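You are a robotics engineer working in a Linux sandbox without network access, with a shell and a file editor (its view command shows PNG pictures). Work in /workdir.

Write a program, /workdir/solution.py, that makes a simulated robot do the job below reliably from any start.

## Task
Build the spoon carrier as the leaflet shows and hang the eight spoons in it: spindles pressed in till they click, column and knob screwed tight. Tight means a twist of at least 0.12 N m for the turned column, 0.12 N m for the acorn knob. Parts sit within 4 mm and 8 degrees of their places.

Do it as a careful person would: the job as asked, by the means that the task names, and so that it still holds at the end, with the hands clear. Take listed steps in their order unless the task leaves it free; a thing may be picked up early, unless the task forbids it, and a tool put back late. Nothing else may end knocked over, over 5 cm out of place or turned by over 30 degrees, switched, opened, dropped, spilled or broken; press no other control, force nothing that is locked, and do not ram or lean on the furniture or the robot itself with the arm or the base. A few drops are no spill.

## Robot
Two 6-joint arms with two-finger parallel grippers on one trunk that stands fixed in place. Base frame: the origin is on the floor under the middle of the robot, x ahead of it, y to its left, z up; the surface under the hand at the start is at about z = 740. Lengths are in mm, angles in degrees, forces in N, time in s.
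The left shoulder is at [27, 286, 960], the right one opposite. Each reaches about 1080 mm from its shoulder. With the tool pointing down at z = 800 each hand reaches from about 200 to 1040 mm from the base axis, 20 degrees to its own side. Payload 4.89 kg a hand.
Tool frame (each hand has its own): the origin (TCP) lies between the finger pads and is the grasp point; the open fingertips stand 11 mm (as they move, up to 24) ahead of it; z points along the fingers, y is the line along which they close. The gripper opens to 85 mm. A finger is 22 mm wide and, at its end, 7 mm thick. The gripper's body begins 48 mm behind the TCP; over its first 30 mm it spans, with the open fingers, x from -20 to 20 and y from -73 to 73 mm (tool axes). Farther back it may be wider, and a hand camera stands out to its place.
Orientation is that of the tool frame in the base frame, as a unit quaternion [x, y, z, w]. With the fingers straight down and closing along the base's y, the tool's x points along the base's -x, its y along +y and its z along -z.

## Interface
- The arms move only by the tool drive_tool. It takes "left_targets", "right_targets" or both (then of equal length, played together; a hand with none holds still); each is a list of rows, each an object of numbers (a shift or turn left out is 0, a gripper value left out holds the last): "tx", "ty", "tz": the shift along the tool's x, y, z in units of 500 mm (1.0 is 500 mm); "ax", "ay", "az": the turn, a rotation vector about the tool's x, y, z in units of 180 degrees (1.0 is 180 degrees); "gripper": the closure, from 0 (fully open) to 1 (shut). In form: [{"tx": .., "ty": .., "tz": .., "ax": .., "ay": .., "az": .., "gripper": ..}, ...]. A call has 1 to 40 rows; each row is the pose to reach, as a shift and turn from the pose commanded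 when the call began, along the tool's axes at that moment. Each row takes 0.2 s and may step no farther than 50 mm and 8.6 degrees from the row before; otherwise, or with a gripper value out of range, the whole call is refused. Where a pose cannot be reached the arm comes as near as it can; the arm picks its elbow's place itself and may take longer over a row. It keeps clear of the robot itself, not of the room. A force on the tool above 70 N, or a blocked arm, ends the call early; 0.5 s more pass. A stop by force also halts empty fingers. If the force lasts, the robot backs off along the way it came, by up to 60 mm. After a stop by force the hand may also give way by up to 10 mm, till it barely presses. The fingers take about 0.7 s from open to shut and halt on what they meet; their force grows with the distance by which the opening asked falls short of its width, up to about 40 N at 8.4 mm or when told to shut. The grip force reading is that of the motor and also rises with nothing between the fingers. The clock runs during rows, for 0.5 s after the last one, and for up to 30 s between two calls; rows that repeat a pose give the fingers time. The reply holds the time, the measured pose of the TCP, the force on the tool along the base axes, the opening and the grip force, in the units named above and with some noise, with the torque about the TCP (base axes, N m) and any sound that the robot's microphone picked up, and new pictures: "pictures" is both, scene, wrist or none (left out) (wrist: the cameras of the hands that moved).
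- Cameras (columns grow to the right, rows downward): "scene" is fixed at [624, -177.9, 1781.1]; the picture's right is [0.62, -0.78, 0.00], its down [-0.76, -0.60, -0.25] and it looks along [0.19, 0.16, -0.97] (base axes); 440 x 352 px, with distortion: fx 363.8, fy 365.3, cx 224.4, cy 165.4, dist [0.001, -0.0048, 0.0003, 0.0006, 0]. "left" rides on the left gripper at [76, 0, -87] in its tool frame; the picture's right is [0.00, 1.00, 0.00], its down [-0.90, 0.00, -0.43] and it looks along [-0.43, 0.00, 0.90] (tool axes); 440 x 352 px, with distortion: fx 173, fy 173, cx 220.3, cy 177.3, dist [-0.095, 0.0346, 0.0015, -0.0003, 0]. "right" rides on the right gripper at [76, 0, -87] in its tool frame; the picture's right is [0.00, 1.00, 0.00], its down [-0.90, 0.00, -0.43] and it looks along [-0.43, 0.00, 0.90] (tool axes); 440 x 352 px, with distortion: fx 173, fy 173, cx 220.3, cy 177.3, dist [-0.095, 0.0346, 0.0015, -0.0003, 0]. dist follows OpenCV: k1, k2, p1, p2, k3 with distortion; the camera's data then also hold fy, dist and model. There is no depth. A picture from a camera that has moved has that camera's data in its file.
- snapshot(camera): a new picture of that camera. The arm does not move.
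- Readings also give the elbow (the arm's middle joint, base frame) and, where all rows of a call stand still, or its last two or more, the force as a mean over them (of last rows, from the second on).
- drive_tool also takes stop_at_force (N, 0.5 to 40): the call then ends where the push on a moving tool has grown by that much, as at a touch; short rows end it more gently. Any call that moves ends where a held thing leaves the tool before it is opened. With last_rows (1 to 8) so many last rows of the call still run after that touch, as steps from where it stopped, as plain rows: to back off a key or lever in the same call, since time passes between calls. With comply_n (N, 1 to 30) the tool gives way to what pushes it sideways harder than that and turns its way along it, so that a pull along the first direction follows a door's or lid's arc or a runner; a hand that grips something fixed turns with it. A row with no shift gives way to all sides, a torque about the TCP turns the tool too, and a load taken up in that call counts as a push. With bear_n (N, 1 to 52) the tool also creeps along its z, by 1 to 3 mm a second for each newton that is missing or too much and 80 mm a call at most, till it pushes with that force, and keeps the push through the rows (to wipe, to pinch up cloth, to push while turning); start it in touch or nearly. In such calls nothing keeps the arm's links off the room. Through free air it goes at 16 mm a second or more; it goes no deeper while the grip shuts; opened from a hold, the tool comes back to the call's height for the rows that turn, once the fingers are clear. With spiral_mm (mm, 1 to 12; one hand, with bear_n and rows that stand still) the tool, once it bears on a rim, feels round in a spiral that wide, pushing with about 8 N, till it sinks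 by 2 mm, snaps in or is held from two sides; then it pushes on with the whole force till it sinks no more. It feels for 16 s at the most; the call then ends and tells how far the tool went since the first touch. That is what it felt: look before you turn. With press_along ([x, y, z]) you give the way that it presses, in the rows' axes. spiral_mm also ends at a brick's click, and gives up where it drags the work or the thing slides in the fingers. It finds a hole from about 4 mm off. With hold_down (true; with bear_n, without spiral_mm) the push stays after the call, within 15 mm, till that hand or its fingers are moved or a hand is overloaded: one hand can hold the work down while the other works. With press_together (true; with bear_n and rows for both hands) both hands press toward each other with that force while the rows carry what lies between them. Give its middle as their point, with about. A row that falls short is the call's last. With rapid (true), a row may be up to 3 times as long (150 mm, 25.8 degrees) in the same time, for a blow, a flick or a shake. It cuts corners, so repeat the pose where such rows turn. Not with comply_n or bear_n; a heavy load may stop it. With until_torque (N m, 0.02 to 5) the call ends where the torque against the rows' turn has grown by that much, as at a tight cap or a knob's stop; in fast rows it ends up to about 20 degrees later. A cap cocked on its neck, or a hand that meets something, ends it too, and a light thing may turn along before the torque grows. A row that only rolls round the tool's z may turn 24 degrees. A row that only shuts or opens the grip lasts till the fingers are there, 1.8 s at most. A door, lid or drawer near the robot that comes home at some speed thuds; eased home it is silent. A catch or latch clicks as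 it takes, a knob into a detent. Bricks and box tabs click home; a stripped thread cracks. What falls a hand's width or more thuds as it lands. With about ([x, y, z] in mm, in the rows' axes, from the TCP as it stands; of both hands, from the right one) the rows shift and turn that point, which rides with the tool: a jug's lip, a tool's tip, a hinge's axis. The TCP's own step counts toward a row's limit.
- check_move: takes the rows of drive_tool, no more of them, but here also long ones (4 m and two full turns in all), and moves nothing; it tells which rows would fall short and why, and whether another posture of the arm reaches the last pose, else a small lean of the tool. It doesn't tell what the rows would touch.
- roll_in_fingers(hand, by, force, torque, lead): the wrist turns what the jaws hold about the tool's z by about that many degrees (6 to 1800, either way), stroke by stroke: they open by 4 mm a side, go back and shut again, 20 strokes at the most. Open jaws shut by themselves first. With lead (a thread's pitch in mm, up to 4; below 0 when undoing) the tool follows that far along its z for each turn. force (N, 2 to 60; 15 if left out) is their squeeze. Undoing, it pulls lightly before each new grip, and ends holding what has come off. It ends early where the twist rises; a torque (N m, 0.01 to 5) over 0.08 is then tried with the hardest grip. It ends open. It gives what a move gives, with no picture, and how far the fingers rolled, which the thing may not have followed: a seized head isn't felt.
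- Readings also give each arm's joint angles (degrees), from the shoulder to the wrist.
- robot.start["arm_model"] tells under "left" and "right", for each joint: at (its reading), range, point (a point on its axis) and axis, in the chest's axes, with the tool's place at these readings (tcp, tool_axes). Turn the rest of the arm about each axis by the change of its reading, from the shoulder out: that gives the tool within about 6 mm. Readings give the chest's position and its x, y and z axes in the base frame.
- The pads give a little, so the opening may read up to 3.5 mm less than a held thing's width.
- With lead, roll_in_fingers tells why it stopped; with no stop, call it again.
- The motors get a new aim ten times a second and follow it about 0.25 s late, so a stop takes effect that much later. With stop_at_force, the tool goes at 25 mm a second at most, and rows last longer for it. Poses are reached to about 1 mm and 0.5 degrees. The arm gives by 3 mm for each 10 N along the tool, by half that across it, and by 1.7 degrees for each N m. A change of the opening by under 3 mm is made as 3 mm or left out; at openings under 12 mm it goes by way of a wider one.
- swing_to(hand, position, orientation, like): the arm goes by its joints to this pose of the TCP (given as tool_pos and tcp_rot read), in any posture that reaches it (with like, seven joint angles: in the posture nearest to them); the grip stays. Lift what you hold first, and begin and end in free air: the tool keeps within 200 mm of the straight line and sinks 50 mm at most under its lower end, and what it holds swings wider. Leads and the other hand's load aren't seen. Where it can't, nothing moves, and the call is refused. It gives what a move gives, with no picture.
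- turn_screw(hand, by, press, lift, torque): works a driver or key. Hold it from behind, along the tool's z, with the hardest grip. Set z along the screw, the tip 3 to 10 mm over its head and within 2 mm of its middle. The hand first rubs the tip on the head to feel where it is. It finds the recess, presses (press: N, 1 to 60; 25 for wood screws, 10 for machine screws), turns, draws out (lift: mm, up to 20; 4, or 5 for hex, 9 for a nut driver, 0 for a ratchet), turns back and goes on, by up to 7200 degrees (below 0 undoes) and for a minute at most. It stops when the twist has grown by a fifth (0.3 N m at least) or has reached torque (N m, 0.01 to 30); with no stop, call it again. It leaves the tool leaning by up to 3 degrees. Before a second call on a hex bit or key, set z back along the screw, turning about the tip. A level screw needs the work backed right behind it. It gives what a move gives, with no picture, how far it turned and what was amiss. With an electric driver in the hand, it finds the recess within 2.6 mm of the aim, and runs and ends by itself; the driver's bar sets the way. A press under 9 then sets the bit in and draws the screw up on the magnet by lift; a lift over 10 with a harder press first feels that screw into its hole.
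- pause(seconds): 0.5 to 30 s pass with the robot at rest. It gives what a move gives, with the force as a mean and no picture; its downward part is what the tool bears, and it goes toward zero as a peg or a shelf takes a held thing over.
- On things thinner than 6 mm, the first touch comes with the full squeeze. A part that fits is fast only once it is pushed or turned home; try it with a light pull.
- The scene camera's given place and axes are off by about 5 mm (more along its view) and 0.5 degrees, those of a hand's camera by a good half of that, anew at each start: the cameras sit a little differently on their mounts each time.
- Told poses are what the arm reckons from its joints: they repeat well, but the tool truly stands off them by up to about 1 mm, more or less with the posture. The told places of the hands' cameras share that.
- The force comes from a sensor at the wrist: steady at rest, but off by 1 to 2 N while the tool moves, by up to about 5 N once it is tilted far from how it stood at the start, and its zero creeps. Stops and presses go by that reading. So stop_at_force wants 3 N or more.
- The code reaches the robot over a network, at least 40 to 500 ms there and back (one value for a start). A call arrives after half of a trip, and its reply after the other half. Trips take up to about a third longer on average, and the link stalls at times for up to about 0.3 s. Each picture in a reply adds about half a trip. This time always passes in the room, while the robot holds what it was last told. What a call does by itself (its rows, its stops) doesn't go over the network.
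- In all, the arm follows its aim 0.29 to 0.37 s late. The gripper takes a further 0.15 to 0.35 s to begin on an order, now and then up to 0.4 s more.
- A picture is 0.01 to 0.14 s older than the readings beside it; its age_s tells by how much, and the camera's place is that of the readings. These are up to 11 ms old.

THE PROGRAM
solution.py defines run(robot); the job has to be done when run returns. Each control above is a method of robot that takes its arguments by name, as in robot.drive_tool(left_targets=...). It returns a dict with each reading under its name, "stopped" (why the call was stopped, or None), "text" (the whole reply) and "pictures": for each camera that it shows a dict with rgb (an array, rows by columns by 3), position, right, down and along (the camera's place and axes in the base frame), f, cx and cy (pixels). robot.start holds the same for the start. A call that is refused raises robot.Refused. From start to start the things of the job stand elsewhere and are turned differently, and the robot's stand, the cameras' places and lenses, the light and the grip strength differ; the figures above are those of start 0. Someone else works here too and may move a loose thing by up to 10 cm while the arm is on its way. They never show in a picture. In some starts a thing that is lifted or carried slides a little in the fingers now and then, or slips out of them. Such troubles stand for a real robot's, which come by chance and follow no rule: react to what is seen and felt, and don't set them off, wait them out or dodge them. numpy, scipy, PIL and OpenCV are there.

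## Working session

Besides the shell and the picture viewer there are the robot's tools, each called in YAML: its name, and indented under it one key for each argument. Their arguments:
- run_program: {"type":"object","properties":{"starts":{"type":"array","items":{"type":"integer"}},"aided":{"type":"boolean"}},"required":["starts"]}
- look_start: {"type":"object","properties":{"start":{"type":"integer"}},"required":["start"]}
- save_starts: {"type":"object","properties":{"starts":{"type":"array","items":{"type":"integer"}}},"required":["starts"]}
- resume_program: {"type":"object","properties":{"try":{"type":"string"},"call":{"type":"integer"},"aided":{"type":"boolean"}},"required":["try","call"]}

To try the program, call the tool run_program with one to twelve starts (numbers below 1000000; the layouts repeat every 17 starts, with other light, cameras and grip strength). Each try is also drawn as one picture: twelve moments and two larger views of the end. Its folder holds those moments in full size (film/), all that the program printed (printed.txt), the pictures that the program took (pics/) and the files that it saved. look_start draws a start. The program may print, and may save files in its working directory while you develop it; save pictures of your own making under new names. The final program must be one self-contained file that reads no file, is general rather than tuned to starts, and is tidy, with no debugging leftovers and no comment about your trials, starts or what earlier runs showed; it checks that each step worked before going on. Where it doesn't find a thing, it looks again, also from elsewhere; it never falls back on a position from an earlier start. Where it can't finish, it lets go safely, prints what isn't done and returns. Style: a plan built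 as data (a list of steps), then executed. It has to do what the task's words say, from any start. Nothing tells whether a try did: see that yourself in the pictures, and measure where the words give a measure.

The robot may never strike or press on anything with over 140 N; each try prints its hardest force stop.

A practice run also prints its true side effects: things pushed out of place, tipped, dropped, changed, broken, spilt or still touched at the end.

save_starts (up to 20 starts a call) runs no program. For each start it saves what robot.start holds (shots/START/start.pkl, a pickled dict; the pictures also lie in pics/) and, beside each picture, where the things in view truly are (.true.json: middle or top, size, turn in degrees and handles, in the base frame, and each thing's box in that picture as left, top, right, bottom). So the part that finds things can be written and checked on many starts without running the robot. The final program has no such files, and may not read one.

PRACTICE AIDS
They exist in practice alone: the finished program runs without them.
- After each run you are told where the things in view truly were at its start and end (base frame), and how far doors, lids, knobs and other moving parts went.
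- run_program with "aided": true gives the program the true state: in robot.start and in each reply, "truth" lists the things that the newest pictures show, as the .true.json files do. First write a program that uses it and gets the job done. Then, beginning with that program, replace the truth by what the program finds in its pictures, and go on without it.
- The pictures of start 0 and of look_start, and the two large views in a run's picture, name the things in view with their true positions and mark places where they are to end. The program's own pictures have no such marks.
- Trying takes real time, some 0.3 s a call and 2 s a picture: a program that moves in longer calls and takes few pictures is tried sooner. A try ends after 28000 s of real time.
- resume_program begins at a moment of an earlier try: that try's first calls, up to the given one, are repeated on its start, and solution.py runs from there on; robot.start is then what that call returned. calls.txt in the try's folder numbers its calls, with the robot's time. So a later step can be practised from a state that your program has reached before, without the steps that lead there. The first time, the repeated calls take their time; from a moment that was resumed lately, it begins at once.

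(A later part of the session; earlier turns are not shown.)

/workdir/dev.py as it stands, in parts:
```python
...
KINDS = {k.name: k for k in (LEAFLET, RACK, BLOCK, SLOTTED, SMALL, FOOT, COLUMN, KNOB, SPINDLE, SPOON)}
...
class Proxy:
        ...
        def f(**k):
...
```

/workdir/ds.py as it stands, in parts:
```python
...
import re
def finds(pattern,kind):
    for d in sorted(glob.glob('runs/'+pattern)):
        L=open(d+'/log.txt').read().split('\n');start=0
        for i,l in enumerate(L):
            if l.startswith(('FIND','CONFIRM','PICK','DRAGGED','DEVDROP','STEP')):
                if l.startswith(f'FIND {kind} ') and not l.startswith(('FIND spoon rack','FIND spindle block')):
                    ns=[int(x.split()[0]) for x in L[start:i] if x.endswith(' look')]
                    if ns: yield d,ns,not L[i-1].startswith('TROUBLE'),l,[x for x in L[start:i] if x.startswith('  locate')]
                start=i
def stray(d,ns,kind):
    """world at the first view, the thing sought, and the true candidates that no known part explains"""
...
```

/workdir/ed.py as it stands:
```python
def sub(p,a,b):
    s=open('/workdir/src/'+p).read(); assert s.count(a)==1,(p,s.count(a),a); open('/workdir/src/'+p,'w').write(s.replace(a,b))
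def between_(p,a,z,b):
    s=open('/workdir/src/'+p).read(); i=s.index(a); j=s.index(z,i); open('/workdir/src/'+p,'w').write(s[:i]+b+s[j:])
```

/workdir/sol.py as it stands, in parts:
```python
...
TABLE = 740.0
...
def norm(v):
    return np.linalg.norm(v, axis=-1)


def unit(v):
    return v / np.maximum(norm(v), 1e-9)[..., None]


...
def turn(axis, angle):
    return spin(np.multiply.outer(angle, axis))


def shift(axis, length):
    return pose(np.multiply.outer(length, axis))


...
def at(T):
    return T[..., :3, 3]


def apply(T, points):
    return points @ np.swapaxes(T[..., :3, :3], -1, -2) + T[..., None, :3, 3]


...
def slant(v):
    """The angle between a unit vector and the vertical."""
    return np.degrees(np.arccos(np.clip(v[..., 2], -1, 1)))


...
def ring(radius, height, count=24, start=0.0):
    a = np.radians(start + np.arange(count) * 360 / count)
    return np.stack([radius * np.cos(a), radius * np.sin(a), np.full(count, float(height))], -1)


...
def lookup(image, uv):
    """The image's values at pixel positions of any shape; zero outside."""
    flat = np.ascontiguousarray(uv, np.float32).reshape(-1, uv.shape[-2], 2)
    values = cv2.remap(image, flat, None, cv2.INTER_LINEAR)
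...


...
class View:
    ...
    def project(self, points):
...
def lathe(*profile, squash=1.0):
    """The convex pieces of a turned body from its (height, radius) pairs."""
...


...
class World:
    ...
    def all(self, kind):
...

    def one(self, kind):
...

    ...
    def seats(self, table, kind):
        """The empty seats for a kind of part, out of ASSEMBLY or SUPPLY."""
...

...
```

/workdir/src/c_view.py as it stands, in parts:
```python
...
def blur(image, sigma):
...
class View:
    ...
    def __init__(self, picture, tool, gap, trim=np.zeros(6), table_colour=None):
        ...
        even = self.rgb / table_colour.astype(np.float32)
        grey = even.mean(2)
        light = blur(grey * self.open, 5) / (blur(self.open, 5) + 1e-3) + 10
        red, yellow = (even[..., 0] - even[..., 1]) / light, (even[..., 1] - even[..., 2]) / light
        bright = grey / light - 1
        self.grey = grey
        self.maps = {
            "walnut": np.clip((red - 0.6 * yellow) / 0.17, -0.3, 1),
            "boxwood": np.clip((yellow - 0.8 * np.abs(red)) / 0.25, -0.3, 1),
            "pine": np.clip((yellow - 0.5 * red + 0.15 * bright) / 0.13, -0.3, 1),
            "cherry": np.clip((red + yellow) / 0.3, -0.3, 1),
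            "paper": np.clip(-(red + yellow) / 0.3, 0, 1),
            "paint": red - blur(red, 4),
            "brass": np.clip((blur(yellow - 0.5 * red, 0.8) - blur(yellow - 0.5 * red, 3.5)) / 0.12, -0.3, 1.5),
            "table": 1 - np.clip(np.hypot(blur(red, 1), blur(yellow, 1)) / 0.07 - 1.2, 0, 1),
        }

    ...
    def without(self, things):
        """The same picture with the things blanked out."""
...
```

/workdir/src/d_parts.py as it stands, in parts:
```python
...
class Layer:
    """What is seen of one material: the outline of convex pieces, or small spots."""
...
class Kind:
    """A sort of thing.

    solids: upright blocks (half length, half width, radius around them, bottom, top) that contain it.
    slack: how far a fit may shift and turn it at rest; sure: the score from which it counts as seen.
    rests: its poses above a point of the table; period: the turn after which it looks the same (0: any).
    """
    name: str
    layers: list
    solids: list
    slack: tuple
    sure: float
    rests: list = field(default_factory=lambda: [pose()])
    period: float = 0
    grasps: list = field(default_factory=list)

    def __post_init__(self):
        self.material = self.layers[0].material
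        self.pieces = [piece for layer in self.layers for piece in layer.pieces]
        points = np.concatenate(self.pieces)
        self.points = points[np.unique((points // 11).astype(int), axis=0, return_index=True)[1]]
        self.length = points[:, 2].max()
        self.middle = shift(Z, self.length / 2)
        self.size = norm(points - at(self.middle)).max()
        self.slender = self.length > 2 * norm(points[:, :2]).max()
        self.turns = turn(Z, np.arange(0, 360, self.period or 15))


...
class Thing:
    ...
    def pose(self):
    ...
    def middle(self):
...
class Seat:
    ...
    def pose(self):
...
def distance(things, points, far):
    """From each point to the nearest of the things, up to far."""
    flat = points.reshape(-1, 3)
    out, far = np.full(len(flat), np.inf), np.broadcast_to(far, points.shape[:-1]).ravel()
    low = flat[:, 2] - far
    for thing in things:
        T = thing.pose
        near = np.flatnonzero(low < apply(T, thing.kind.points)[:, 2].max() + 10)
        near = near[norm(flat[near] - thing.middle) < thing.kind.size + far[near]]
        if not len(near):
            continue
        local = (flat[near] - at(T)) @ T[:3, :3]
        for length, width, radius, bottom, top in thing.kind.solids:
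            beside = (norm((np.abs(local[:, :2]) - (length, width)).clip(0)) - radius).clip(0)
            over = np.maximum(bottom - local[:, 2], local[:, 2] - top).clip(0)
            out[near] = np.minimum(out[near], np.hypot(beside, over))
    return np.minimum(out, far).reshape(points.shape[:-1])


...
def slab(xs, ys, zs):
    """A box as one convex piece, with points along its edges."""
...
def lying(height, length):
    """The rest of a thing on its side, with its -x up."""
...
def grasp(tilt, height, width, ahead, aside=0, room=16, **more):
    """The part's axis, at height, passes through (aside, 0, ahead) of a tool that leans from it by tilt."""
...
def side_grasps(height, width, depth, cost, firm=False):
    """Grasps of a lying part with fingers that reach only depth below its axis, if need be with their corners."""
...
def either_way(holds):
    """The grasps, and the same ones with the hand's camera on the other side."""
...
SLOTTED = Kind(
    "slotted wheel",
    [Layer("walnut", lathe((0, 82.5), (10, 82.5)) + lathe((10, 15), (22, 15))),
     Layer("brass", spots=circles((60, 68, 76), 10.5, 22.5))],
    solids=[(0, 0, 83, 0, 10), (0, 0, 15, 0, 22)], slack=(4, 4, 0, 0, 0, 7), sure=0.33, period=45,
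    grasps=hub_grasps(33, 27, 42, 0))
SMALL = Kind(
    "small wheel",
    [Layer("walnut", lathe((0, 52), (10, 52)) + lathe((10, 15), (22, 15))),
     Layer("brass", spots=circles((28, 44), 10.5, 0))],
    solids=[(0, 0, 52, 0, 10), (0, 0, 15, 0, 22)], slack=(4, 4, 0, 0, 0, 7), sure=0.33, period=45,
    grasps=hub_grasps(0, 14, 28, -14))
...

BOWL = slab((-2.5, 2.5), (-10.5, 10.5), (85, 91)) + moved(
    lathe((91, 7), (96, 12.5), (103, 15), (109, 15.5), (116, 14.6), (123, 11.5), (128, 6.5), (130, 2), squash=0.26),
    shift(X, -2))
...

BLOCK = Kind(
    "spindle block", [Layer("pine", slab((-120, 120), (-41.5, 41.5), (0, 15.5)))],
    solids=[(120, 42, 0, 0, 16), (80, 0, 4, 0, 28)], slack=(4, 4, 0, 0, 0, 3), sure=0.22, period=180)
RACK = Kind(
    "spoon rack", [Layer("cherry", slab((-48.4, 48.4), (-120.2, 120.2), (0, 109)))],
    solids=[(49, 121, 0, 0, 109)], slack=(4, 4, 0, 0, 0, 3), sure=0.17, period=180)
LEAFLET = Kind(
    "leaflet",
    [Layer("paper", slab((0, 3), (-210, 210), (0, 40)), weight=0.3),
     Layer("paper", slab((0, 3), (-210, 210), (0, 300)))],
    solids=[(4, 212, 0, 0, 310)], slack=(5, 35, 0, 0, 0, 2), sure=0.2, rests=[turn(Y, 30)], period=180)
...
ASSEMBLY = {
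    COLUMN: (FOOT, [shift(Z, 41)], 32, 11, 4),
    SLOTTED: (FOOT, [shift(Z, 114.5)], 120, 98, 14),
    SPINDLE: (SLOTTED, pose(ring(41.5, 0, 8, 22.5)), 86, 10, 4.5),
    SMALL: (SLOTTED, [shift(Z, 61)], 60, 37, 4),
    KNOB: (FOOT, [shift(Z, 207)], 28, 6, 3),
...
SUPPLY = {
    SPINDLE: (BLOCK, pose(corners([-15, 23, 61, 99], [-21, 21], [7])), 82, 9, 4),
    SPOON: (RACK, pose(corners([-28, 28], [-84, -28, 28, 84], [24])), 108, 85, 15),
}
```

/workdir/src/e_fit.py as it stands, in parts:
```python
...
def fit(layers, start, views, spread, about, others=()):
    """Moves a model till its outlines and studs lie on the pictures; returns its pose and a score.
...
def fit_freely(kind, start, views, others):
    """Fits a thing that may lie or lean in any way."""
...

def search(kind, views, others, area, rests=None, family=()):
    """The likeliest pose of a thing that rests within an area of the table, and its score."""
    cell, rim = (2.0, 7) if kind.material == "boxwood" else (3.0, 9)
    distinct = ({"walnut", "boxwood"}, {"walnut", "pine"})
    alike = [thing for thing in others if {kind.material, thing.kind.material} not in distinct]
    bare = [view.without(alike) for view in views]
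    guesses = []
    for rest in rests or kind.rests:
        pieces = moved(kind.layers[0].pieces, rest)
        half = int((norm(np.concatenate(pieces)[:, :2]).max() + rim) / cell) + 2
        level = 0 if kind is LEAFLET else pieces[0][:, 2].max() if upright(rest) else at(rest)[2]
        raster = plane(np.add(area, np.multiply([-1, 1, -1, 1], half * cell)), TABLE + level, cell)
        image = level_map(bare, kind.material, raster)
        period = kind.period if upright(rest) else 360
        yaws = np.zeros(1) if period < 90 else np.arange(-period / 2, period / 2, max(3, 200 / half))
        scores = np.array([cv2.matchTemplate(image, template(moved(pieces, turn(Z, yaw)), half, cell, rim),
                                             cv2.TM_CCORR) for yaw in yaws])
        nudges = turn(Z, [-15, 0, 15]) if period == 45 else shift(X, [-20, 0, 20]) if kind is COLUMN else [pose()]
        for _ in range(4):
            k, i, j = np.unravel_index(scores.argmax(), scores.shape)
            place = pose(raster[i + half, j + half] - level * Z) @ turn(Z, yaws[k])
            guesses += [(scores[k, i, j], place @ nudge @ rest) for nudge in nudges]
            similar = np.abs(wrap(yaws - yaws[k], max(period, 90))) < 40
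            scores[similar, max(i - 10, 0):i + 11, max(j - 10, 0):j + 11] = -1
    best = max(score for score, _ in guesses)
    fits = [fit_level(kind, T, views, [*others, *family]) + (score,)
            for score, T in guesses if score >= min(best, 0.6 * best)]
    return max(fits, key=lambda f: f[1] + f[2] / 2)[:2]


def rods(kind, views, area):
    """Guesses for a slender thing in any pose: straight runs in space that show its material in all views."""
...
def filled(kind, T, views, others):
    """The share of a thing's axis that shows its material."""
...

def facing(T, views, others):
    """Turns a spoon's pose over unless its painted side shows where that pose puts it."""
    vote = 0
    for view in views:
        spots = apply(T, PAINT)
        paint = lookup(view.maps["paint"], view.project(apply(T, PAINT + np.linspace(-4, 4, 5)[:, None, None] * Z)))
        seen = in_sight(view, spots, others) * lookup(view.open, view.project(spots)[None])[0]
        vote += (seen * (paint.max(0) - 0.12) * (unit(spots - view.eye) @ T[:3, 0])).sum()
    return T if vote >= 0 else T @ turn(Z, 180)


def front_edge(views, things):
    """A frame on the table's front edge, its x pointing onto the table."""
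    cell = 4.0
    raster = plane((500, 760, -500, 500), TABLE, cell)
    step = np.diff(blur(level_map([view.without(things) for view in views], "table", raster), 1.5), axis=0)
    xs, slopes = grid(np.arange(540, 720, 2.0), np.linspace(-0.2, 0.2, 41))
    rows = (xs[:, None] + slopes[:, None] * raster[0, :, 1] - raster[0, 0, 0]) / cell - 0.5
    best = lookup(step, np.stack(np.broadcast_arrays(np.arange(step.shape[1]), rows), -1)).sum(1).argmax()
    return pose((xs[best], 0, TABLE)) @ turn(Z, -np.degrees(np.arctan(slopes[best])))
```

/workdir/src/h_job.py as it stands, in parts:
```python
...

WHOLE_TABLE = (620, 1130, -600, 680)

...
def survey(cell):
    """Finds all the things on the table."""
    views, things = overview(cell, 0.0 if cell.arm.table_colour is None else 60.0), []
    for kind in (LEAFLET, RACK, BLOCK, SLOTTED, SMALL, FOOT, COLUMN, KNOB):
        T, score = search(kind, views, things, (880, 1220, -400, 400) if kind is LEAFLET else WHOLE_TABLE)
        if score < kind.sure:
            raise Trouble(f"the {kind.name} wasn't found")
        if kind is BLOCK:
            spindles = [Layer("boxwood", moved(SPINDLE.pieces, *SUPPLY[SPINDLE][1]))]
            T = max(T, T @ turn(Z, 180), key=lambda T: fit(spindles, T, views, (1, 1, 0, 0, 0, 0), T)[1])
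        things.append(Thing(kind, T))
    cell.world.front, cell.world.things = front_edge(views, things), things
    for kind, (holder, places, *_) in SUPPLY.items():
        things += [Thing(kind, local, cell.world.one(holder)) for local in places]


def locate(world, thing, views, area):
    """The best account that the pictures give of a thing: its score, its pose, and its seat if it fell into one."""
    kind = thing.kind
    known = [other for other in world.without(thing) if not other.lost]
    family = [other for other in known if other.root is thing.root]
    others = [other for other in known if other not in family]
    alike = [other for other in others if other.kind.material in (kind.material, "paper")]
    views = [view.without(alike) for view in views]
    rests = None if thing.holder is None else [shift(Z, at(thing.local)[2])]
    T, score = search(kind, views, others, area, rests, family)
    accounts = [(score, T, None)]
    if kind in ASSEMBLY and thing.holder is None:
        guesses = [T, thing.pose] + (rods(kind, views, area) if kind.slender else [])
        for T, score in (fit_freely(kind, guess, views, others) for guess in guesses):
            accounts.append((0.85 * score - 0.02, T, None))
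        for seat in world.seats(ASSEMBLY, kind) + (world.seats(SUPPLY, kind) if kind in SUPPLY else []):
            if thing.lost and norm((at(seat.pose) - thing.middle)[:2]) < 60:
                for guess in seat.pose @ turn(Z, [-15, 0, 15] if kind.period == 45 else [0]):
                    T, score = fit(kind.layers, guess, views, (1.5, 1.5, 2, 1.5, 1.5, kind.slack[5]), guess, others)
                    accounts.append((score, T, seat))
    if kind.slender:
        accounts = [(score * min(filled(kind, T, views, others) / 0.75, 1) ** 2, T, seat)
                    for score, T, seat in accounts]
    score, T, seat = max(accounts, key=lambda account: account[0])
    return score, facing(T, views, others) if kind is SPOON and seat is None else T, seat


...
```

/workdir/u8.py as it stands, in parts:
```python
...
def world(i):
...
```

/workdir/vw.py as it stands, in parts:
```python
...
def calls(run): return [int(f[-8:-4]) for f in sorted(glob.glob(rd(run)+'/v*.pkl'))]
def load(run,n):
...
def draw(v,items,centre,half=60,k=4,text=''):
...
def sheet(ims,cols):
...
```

```bash
cd /workdir && cat > e1.py <<'EOF'
from ed import *
sub('c_view.py','''"boxwood": np.clip((yellow - 0.8 * np.abs(red)) / 0.25, -0.3, 1),''','''"boxwood": np.clip((yellow - 1.3 * red + 4 * (red + 0.2).clip(None, 0) - 0.02) / 0.22, -0.3, 1),''')
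sub('c_view.py','''            "paint": red - blur(red, 4),\n''','')
sub('d_parts.py','''    solids: upright blocks (half length, half width, radius around them, bottom, top) that contain it.
''','''    solids: upright blocks that contain it (half length, half width, radius around them, bottom, top; x, y if not 0).
''')
sub('d_parts.py','''        for length, width, radius, bottom, top in thing.kind.solids:
            beside = (norm((np.abs(local[:, :2]) - (length, width)).clip(0)) - radius).clip(0)''','''        for length, width, radius, bottom, top, *centre in thing.kind.solids:
            beside = (norm((np.abs(local[:, :2] - (centre or 0)) - (length, width)).clip(0)) - radius).clip(0)''')
between_('d_parts.py','BOWL = slab','BLOCK = Kind','''BOWL = np.concatenate([ring(r, 0, 20)[:, [2, 0, 1]] * (1, 16.2, 21.8) + (8.2 * np.sqrt(1 - r * r) - 5.7, 0, 108.7)
                       for r in (1, 0.85, 0.55)])

# The hollow faces the spoon's -x. Fingers slide off the bowl's back, so they take the bowl only from that side.
SPOON = Kind(
    "spoon",
    [Layer("boxwood", slab((-2.3, 2.3), (-6.3, 6.3), (1, 86)) + slab((-2.3, 2.3), (-10.5, 10.5), (86, 90)) + [BOWL])],
    solids=[(0, 4, 2.4, 0, 86), (0, 12, 4.1, 86, 130, -1.7, 0)], slack=(5, 3, 0, 0, 0, 4), sure=0.2, period=360,
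    rests=[lying(2.5, 130), shift(Z, 4.3) @ turn(Y, -1.5) @ lying(0, 130) @ turn(Z, 180)],
    grasps=either_way([grasp(t, 108, 31, 12, 2, room=13, cost=abs(t + 5) / 20) for t in (-5, 6, -14, -22, -30, -38)]
                      + [replace(hold, pose=shift(X, -4.5) @ hold.pose)
                         for hold in side_grasps(109, 31, 6, 2, firm=True) if hold.pose[0, 2] > 0]
                      + side_grasps(20, 12.5, 2, 3) + side_grasps(66, 12.5, 2, 3)))

''')
between_('e_fit.py','def facing','def front_edge','')
between_('h_job.py','def locate','def find','''def on_top(kind, views, others, area):
    """Fits of a part that lies on top of one of the holders or wheels."""
    for base in others:
        outline = apply(base.pose, base.kind.points)[:, :2]
        low, high = np.maximum(outline.min(0), area[::2]), np.minimum(outline.max(0), area[1::2])
        if base.kind in (BLOCK, RACK, SLOTTED, SMALL) and (high > low + 6).all():
            height = at(base.pose)[2] + base.kind.solids[0][4] - TABLE
            T, score = search(kind, views, [other for other in others if other is not base], np.c_[low, high].ravel(),
                              shift(Z, height) @ kind.rests, [base])
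            if distance([base], at(T @ kind.middle) - 10 * Z, 5) < 5:
                yield T, score


def locate(world, thing, views, area):
    """The best account that the pictures give of a thing: its score, its pose, and its seat if it fell into one."""
    kind = thing.kind
    known = [other for other in world.without(thing) if not other.lost]
    family = [other for other in known if other.root is thing.root]
    others = [other for other in known if other not in family]
    alike = [other for other in others if other.kind.material in (kind.material, "paper")]
    views = [view.without(alike) for view in views]
    rests = kind.rests if thing.holder is None else [shift(Z, at(thing.local)[2])]
    fits = [search(kind, views, others, area, rests, family)]
    loose = kind in ASSEMBLY and thing.holder is None
    if loose and kind in SUPPLY:
        fits += on_top(kind, views, others, area)
    accounts = [(score, T, None) for T, score in fits]
    if loose:
        guesses = [T for T, _ in fits] + [thing.pose] + (rods(kind, views, area) if kind.slender else [])
        fits = [fit_freely(kind, guess, views, others) for guess in guesses]
        if kind is SPOON:
            fits.append(fit_freely(kind, max(fits, key=lambda f: f[1])[0] @ turn(Z, 180), views, others))
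        accounts += [(0.85 * score - 0.02, T, None) for T, score in fits]
        for seat in world.seats(ASSEMBLY, kind) + (world.seats(SUPPLY, kind) if kind in SUPPLY else []):
            if thing.lost and norm((at(seat.pose) - thing.middle)[:2]) < 60:
                for guess in seat.pose @ turn(Z, [-15, 0, 15] if kind.period == 45 else [0]):
                    T, score = fit(kind.layers, guess, views, (1.5, 1.5, 2, 1.5, 1.5, kind.slack[5]), guess, others)
                    accounts.append((score, T, seat))
    if kind.slender:
        accounts = [(score * min(filled(kind, T, views, others) / 0.75, 1) ** 2, T, seat)
                    for score, T, seat in accounts]
    return max(accounts, key=lambda account: account[0])


''')
sub('e_fit.py','def search(kind, views, others, area, rests=None, family=()):','def search(kind, views, others, area, rests, family=()):')
sub('e_fit.py','for rest in rests or kind.rests:','for rest in rests:')
sub('h_job.py','''        T, score = search(kind, views, things, (880, 1220, -400, 400) if kind is LEAFLET else WHOLE_TABLE)''','''        T, score = search(kind, views, things, (880, 1220, -400, 400) if kind is LEAFLET else WHOLE_TABLE, kind.rests)''')
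sub('h_job.py','WHOLE_TABLE = (620, 1130, -600, 680)','WHOLE_TABLE = np.array([620, 1130, -600, 680])')
EOF
PYTHONPATH=. python e1.py && sh build.sh && cp -n /dev/null /dev/null; cat > a1.py <<'EOF'
"""locate on the saved stray finds"""
from ds import *
import time
kind=sys.argv[1];K=KINDS[kind];part,parts=int(sys.argv[2]),int(sys.argv[3])
data=pickle.load(open(f'tmp/ds_{kind}.pkl','rb'));seen=set();out=[]
for d,ns,ok,tr in data:
    key=(d,tuple(tuple(np.round(np.array(t['centre'])/6)) for t in tr))
    if key in seen or not tr: continue
    seen.add(key);out.append((d,ns,tr))
for d,ns,tr in out[part::parts]:
    w,th,_=stray(d,ns[:1],kind);t0=time.time()
    vs=[load(d,n)[0] for n in ns[:4]][:3+(len(ns)>3)]
    s,T,seat=locate(w,th,vs,np.repeat(th.middle[:2],2)+(-140,140,-140,140))
    m=at(T@K.middle);t=min(tr,key=lambda t:norm(m-t['centre']));e=m-t['centre']
    inarea=np.abs(th.middle-t['centre'])[:2].max()<140
    face=''
    if K is SPOON: face=f"up {T[2,0]<0:d}/{np.cross(T[:3,2],turn(Z,t['yaw'])[:3,0])[2]<0:d}"
    oth=[o for o in w.without(th) if not o.lost]
    print(d[-2:],ns[0],len(vs),f'{s:.2f}','GOOD' if norm(e)<5 else 'bad ' if inarea else 'far ',np.array(t['centre']),e,f"tilt {slant(T[:3,2]):.0f}/{t['tilt']}",face,'seat' if seat else '',f'fill {filled(K,T,[v.without([o for o in oth if o.kind.material==K.material]) for v in vs],oth):.2f} {time.time()-t0:.0f}s',flush=True)
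EOF
export OMP_NUM_THREADS=1 OPENBLAS_NUM_THREADS=1; (python a1.py spindle 0 1 > tmp/a1_spindle.txt 2>&1 &) ; timeout 570 python a1.py spoon 0 1 > tmp/a1_spoon.txt 2>&1; cat tmp/a1_spindle.txt tmp/a1_spoon.txt
```

```text
83 297 4 0.45 GOOD [886. 342. 762.] [0.8 0.1 1. ] tilt 90/91   fill 1.00 3s
83 377 4 0.45 GOOD [882. 331. 762.] [ 0.8 -0.3  1. ] tilt 90/91   fill 1.00 3s
83 396 4 0.46 GOOD [879. 319. 762.] [0.1 0.1 1. ] tilt 90/91   fill 1.00 3s
83 415 4 0.46 GOOD [876. 306. 762.] [0.5 0.2 1. ] tilt 90/91   fill 1.00 4s
83 434 4 0.43 GOOD [874. 296. 762.] [1.1 0.4 1. ] tilt 90/91   fill 1.00 4s
83 453 4 0.44 GOOD [876. 299. 762.] [-0.1  0.6  1. ] tilt 90/91   fill 1.00 4s
83 479 3 0.59 GOOD [696. 250. 746.] [1.  1.1 1. ] tilt 90/91   fill 1.00 3s
83 496 4 0.50 GOOD [643. 307. 746.] [-0.   0.7  1. ] tilt 90/91   fill 1.00 4s
85 218 4 0.51 GOOD [957. 313. 762.] [ 0.6 -0.4  1. ] tilt 90/91   fill 1.00 4s
85 249 3 0.58 GOOD [749. 223. 746.] [0.5 0.6 1. ] tilt 90/91   fill 1.00 3s
85 284 4 0.15 far  [1078. -129.  746.] [-469.4   98.6  167. ] tilt 89/91   fill 1.00 2s
86 156 4 0.40 bad  [853. 260. 757.] [ -0.1  -1.6 -10. ] tilt 90/115   fill 1.00 3s
86 209 4 0.49 GOOD [873. 197. 762.] [-1.3  0.4  1. ] tilt 90/91   fill 1.00 3s
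86 287 3 0.50 GOOD [882. 237. 762.] [-1.4  0.1  1. ] tilt 90/91   fill 1.00 3s
86 293 3 0.46 GOOD [873. 197. 762.] [-0.   0.7  1. ] tilt 90/91   fill 1.00 3s
86 490 3 0.50 GOOD [871.  74. 746.] [-0.3 -0.   1. ] tilt 90/91   fill 1.00 4s
86 541 3 0.35 GOOD [786. 326. 762.] [-1.   0.2  1.3] tilt 91/91   fill 1.00 3s
86 558 3 0.40 GOOD [786. 330. 762.] [0.6 0.2 1.9] tilt 88/91   fill 1.00 3s
86 696 3 0.48 GOOD [815. 169. 746.] [-0.2  0.9  1. ] tilt 90/91   fill 1.00 3s
89 242 4 0.46 GOOD [916. 290. 762.] [1.3 0.8 1. ] tilt 90/91   fill 1.00 4s
89 317 4 0.40 GOOD [911. 290. 762.] [0.3 0.9 1. ] tilt 90/91   fill 1.00 4s
89 343 3 0.51 GOOD [819. 149. 746.] [0.8 1.7 1. ] tilt 90/91   fill 1.00 4s
89 360 4 0.54 GOOD [868. 232. 746.] [-0.8  0.8  1. ] tilt 90/91   fill 1.00 5s
90 790 4 0.49 GOOD [668. 195. 746.] [-0.3  0.7  1. ] tilt 90/91   fill 1.00 4s
90 821 3 0.12 far  [875.  20. 746.] [ 31.4 134.   17. ] tilt 90/91   fill 1.00 2s
90 890 4 0.47 bad  [896. 206. 762.] [46.6 84.6  1. ] tilt 90/91   fill 1.00 4s
90 1128 4 0.37 GOOD [897. 215. 762.] [-0.1  2.   1. ] tilt 90/91   fill 1.00 3s
90 1184 3 0.49 GOOD [771. 201. 746.] [-0.8  1.6  1. ] tilt 90/91   fill 1.00 4s
92 186 4 0.32 far  [705. 342. 746.] [ 1.6 -3.5  4.2] tilt 88/91   fill 1.00 3s
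93 216 4 0.50 GOOD [711. 119. 871.] [0.2 0.5 0.5] tilt 90/91   fill 0.96 3s
93 254 4 0.44 GOOD [900. 198. 762.] [ 0.4 -0.   1. ] tilt 90/91   fill 1.00 4s
93 314 3 0.44 GOOD [783. 208. 746.] [-0.3  0.2  1. ] tilt 90/91   fill 1.00 3s
93 347 4 0.51 GOOD [783. 208. 746.] [-0.5 -1.2  1. ] tilt 90/91   fill 1.00 3s
93 381 3 0.49 GOOD [719. 275. 746.] [0.9 0.3 1. ] tilt 90/91   fill 1.00 2s
93 478 3 0.32 GOOD [952. 221. 782.] [ 1.5 -1.2  1.9] tilt 21/159   fill 1.00 3s
93 569 3 0.29 GOOD [946. 224. 782.] [-0.3 -0.7 -0.5] tilt 4/170  seat fill 1.00 3s
93 660 4 0.38 GOOD [972. 235. 759.] [-1.5  0.4  1.6] tilt 60/62   fill 1.00 5s
93 698 3 0.52 GOOD [712. 225. 746.] [ 0.2 -0.1  1. ] tilt 90/91   fill 1.00 3s
93 743 4 0.41 GOOD [889. 201. 762.] [-0.6 -0.9  1. ] tilt 90/91   fill 1.00 3s
93 770 3 0.50 GOOD [693. 250. 746.] [1.  0.3 1. ] tilt 90/91   fill 1.00 3s
94 210 3 0.48 GOOD [906. 238. 762.] [ 0.4 -0.6  1. ] tilt 90/91   fill 1.00 3s
94 228 4 0.53 GOOD [898. 243. 762.] [ 0.6 -0.8  1. ] tilt 90/91   fill 1.00 4s
94 305 3 0.49 GOOD [901. 225. 762.] [-0.1  0.1  1. ] tilt 90/91   fill 1.00 2s
94 404 4 0.50 GOOD [899. 225. 762.] [-1.4  0.6  1. ] tilt 90/91   fill 1.00 3s
94 438 4 0.13 far  [684. 389. 746.] [ 207.5 -178.4   17. ] tilt 90/91   fill 0.99 4s
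83 702 4 0.40 GOOD [ 718. -105.  744.] [ 1.2 -0.5 -1.5] tilt 90/89 up 1/1  fill 0.74 8s
83 819 3 0.64 GOOD [ 848. -153.  829.] [-0.8 -0.   2.3] tilt 0/0 up 1/1 seat fill 1.00 5s
83 838 4 0.45 GOOD [ 757. -127.  751.] [ 0.4 -0.3  1.4] tilt 88/89 up 1/1  fill 0.79 8s
83 870 3 0.52 GOOD [ 670. -274.  744.] [-0.1 -0.6 -1.5] tilt 90/89 up 1/1  fill 0.90 6s
83 931 3 0.55 GOOD [ 747. -174.  744.] [ 0.1 -0.5 -1.5] tilt 90/89 up 1/1  fill 0.87 7s
83 952 3 0.58 GOOD [668. 249. 744.] [ 0.7  1.8 -1.5] tilt 90/89 up 1/1  fill 0.86 5s
83 978 3 0.55 GOOD [723. 172. 744.] [-0.6  0.8 -1.5] tilt 90/89 up 1/1  fill 0.90 8s
85 859 4 0.63 GOOD [ 860. -233.  854.] [-0.5  2.2 -0.7] tilt 88/89 up 0/0  fill 0.88 4s
85 883 3 0.53 GOOD [ 865. -301.  829.] [1.4 0.9 1.8] tilt 1/1 up 1/1 seat fill 0.97 4s
86 826 3 0.58 GOOD [ 827. -226.  829.] [0.4 2.  0.5] tilt 1/0 up 1/1 seat fill 1.00 5s
86 877 4 0.53 GOOD [927. -90. 744.] [-3.3  0.4  0.3] tilt 88/89 up 0/0  fill 0.96 9s
86 910 4 0.52 GOOD [ 762. -306.  853.] [ 0.2  1.1 -1.5] tilt 90/89 up 1/1  fill 0.91 6s
86 1239 4 0.63 GOOD [ 663. -132.  744.] [-0.9  1.3  0.3] tilt 88/89 up 0/0  fill 0.84 11s
86 1272 3 0.59 GOOD [ 695. -203.  744.] [-0.8  2.3  0.3] tilt 88/89 up 0/0  fill 0.87 7s
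86 1293 3 0.55 GOOD [ 670. -272.  744.] [-0.2 -0.2  0.3] tilt 88/89 up 0/0  fill 0.87 6s
87 653 3 0.69 GOOD [ 842. -113.  829.] [0.4 0.4 1.8] tilt 1/0 up 1/1 seat fill 1.00 6s
87 705 4 0.21 far  [964.  39. 744.] [ -2.2 -47.7   5.4] tilt 36/89 up 1/1  fill 0.91 7s
87 757 4 0.03 far  [ 986. -251.  752.] [-221.9  249.8  100. ] tilt 23/98 up 1/0  fill 0.43 7s
87 857 3 0.50 GOOD [893.  69. 744.] [ 0.4 -0.3 -1.5] tilt 90/89 up 1/1  fill 0.92 7s
87 877 3 0.55 GOOD [695. 299. 744.] [ 0.4  1.5 -1.5] tilt 90/89 up 1/1  fill 0.86 5s
88 1099 4 0.50 GOOD [854. -42. 744.] [ 0.6 -0.8  0.3] tilt 88/89 up 0/0  fill 0.85 8s
88 1260 3 0.53 GOOD [ 873. -387.  829.] [ 1.8 -1.1  0.7] tilt 1/0 up 1/1 seat fill 0.98 4s
88 1312 4 0.49 GOOD [ 779. -177.  744.] [-1.5  0.1 -1.5] tilt 90/89 up 1/1  fill 0.83 8s
88 1458 4 0.10 far  [ 779. -177.  744.] [ 63.7 336.9  16.3] tilt 88/89 up 0/1  fill 0.95 6s
89 604 3 0.57 GOOD [ 900. -172.  829.] [ 0.6 -1.   1.5] tilt 1/0 up 0/0 seat fill 0.98 4s
89 654 3 0.60 GOOD [881.   3. 829.] [-1.  -0.7  2.2] tilt 1/0 up 1/1 seat fill 1.00 4s
89 704 3 0.53 GOOD [924. -62. 829.] [ 1.  -0.8  0.5] tilt 1/0 up 1/1 seat fill 1.00 3s
89 763 3 0.66 GOOD [869. -52. 829.] [ 0.6 -0.4  1. ] tilt 1/1 up 1/1 seat fill 1.00 5s
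90 1301 3 0.66 GOOD [ 793. -161.  829.] [-0.6 -1.2  0.7] tilt 1/0 up 1/1 seat fill 1.00 4s
90 1335 3 0.59 GOOD [ 767. -237.  829.] [-1.  -1.   0.7] tilt 1/1 up 1/1 seat fill 0.99 4s
90 1399 3 0.66 GOOD [ 842. -263.  829.] [-0.6 -0.5  0.3] tilt 1/0 up 1/1 seat fill 1.00 4s
91 899 3 0.67 GOOD [ 923. -391.  829.] [ 1.3 -1.1  2.2] tilt 1/1 up 1/1 seat fill 1.00 3s
91 919 4 0.60 GOOD [ 827. -239.  744.] [ 0.4 -0.5  0.3] tilt 88/89 up 0/0  fill 0.88 9s
91 1028 4 0.64 GOOD [ 843. -194.  744.] [0.2 0.4 0.3] tilt 88/89 up 0/0  fill 0.84 8s
91 1062 3 0.57 GOOD [ 856. -197.  744.] [ 0.2 -0.8  0.3] tilt 88/89 up 0/0  fill 0.88 7s
91 1092 3 0.55 GOOD [ 855. -197.  744.] [1.1 0.1 0.3] tilt 88/89 up 0/0  fill 0.86 7s
91 1121 3 0.53 GOOD [ 865. -201.  744.] [ 0.8 -0.5  0.3] tilt 88/89 up 0/0  fill 0.84 7s
91 1147 3 0.61 GOOD [ 696. -252.  744.] [ 0.3 -1.9  0.3] tilt 88/89 up 0/0  fill 0.89 6s
92 781 3 0.62 GOOD [ 778. -203.  829.] [1.  0.3 1.9] tilt 0/0 up 1/1 seat fill 1.00 6s
92 850 4 0.55 GOOD [717. -99. 744.] [-1.1 -0.6  0.3] tilt 88/89 up 0/0  fill 0.84 9s
92 941 3 0.49 GOOD [ 732. -135.  744.] [-0.5 -2.   0.3] tilt 88/89 up 0/0  fill 0.85 7s
93 1023 3 0.54 GOOD [ 776. -198.  829.] [1.7 1.7 0.6] tilt 1/0 up 1/1 seat fill 1.00 4s
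93 1046 4 0.19 far  [ 983. -257.  744.] [-340.    42.5   55.3] tilt 122/89 up 0/1  fill 1.00 6s
93 1103 3 0.46 GOOD [821. -49. 744.] [ 1.8  1.8 -1.5] tilt 90/89 up 1/1  fill 0.83 7s
93 1124 3 0.52 GOOD [ 670. -198.  744.] [ 1.7 -0.  -1.5] tilt 90/89 up 1/1  fill 0.89 6s
93 1164 4 0.30 GOOD [ 677. -386.  744.] [ 0.4  0.7 -1.5] tilt 90/89 up 1/1  fill 0.78 4s
94 874 3 0.53 GOOD [ 829. -141.  829.] [2.  0.5 0.4] tilt 1/0 up 1/1 seat fill 1.00 4s
94 898 3 0.42 GOOD [ 766. -249.  829.] [ 1.9 -1.3  0.9] tilt 1/0 up 1/1 seat fill 0.67 4s
94 933 3 0.49 GOOD [ 827. -195.  829.] [ 2.  -1.6  0.9] tilt 0/0 up 1/1 seat fill 0.67 4s
94 1008 4 0.19 far  [867. 115. 744.] [ -8.5 -48.8  50. ] tilt 48/89 up 0/1  fill 0.76 7s
```

```bash
cd /workdir && grep -h "^TROUBLE" runs/032*/log.txt | sed -e 's/<.*attempt/</' | cut -c1-150 | sort | uniq -c | sort -rn | head -40; grep -B6 "TROUBLE.*didn't arrive" runs/032*/log.txt | cut -c13-200 | head -60
```

```text
     19 TROUBLE the spoon slipped out of the fingers < line arrive drive call3 drive call3 call
     17 TROUBLE the spindle slipped out of the fingers < travel arrive drive call3 drive call3 call
     14 TROUBLE the spoon slipped out of the fingers < travel arrive drive call3 drive call3 call
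     14 TROUBLE the spindle slipped out of the fingers < line arrive drive call3 drive call3 call
     13 TROUBLE the spindle wasn't found < recover find
     13 TROUBLE no hand gets at the spoon < mount3 mount carry drag2 drag plan_drag
     11 TROUBLE the spoon wasn't found < recover find
     11 TROUBLE no hand gets at the spindle < mount3 mount carry drag2 drag plan_drag
      7 TROUBLE the fingers didn't close properly on the spindle < mount3 mount carry pick3 pick2 pick close_on
      6 TROUBLE the spindle wasn't found < mount3 mount carry find
      5 TROUBLE the spoon wasn't found < mount3 mount carry find
      5 TROUBLE the spindle isn't where it was < mount3 mount carry pick3 pick2 pick
      5 TROUBLE the spindle didn't go into its place < mount3 mount carry place
      5 TROUBLE the knob wasn't found < recover find
      5 TROUBLE the fingers didn't close properly on the spoon < mount3 mount carry pick3 pick2 pick close_on
      3 TROUBLE the fingers met something on their way to the spindle < mount3 mount carry pick3 pick2 pick close_on
      2 TROUBLE the spoon slipped out of the fingers < pick2 pick line arrive drive call3 call
      2 TROUBLE the spindle slipped out of the fingers < carry place travel arrive drive call3 call
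      2 TROUBLE the small wheel slipped out of the fingers < pick2 pick line arrive drive call3 call
      2 TROUBLE the knob slipped out of the fingers < carry place travel arrive drive call3 call
      1 TROUBLE the spoon slipped out of the fingers < carry place travel arrive drive call3 call
      1 TROUBLE the spindle slipped out of the fingers < settle2 settle line arrive drive call3 call
      1 TROUBLE the spindle slipped out of the fingers < pick2 pick line arrive drive call3 call
      1 TROUBLE the spindle didn't get to its place < mount3 mount carry
      1 TROUBLE the right arm didn't arrive: stopped in row 1 (right hand): the held thing left the tool; the commanded pose is now the measured one < recover
      1 TROUBLE the left arm didn't arrive: stopped in row 10 (left hand): the held thing left the tool; the commanded pose is now the measured one < mount3 m
      1 TROUBLE the knob isn't where it was < stand_knob carry pick3 pick2 pick
      1 TROUBLE the foot slipped out of the fingers < pick2 pick line arrive drive call3 call
      1 TROUBLE the foot slipped out of the fingers < carry place travel arrive drive call3 call
      1 TROUBLE the fingers didn't close properly on the small wheel < mount3 mount carry pick3 pick2 pick close_on
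rt88/log.txt-  62 142s r drive 11 {'stop_at_force': 7} [899.2 -80.2 780.7] lean0 F [-0.2 -0.1  0.5] Tz0.03 gap 60.0
rt88/log.txt-  63 144s r drive 1  [899.3 -79.6 783.8] lean1 F [-1.8 -0.5  4.2] Tz-0.06 gap 39.6
rt88/log.txt-  64 146s r drive 4  [899.5 -80.  820.7] lean1 F [ 0.1  0.3 -7.4] Tz0.00 gap 39.6
rt88/log.txt-  65 147s r drive 1  [899.1 -79.7 824. ] lean0 F [-0.3  0.   0. ] Tz0.01 gap 0.0 STOP stopped in row 1 (right hand): the held thing left the tool; the commanded pose is now th
rt88/log.txt-TROUBLE the foot slipped out of the fingers < pick2 pick line arrive drive call3 call
rt88/log.txt-  66 148s r drive 4  [905.1 -79.7 830.7] lean2 F [-0.1  0.1 -0.1] Tz0.01 gap 0.0 STOP stopped in row 1 (right hand): the held thing left the tool; the commanded pose is now th
rt88/log.txt:TROUBLE the right arm didn't arrive: stopped in row 1 (right hand): the held thing left the tool; the commanded pose is now the measured one < run attempt recover find travel 

rt93/log.txt-  336 862s l drive 2  [669.   91.2 893.3] lean9 F [ 0.4 -0.5  1.1] Tz0.01 gap 12.9
rt93/log.txt-  337 864s l drive 1  [669.   91.2 893.4] lean9 F [-0.1 -0.1  0. ] Tz0.01 gap 22.4
rt93/log.txt-  338 866s l drive 4  [661.6  92.6 937.3] lean9 F [0.3 0.  0. ] Tz-0.01 gap 22.4
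rt93/log.txt-STEP 11 press in spindle 7 call 338 cpu 129
rt93/log.txt-DRAG spindle [712.1 119.  867.8]
rt93/log.txt-  339 884s l drive 21  [667.3  95.2 984.9] lean6 F [ 0.3  0.2 -0.3] Tz-0.01 gap 0.0 STOP stopped in row 10 (left hand): the held thing left the tool; the commanded pose is now
rt93/log.txt:TROUBLE the left arm didn't arrive: stopped in row 10 (left hand): the held thing left the tool; the commanded pose is now the measured one < mount3 mount carry drag2 drag tra
```

```bash
cd /workdir && cat > a2.py <<'EOF'
from vw import *
ims=[]
for s in (83,86,90,93):
    r=f'032_start{s}'
    for n in calls(r):
        v,w,a=load(r,n)
        if w.things and len(w.things)>3:
            b=w.one(BLOCK);p=at(b.pose@pose((-80,0,20)))
            if norm(v.eye-p)<260 and unit(v.eye-p)[2]>.8 and lookup(v.open,v.project(p[None])[None])[0,0]>.9:
                peg=[Layer('pine',lathe((15.5,4),(28,4)))]
                ims.append(draw(v,[(peg,b.pose@pose((-80,0,0)))],p,half=45,k=4,text=f'{s} {n}'))
                if len(ims)%2==0: break
sheet(ims,4)
EOF
python a2.py
```

```text
(no output)
```

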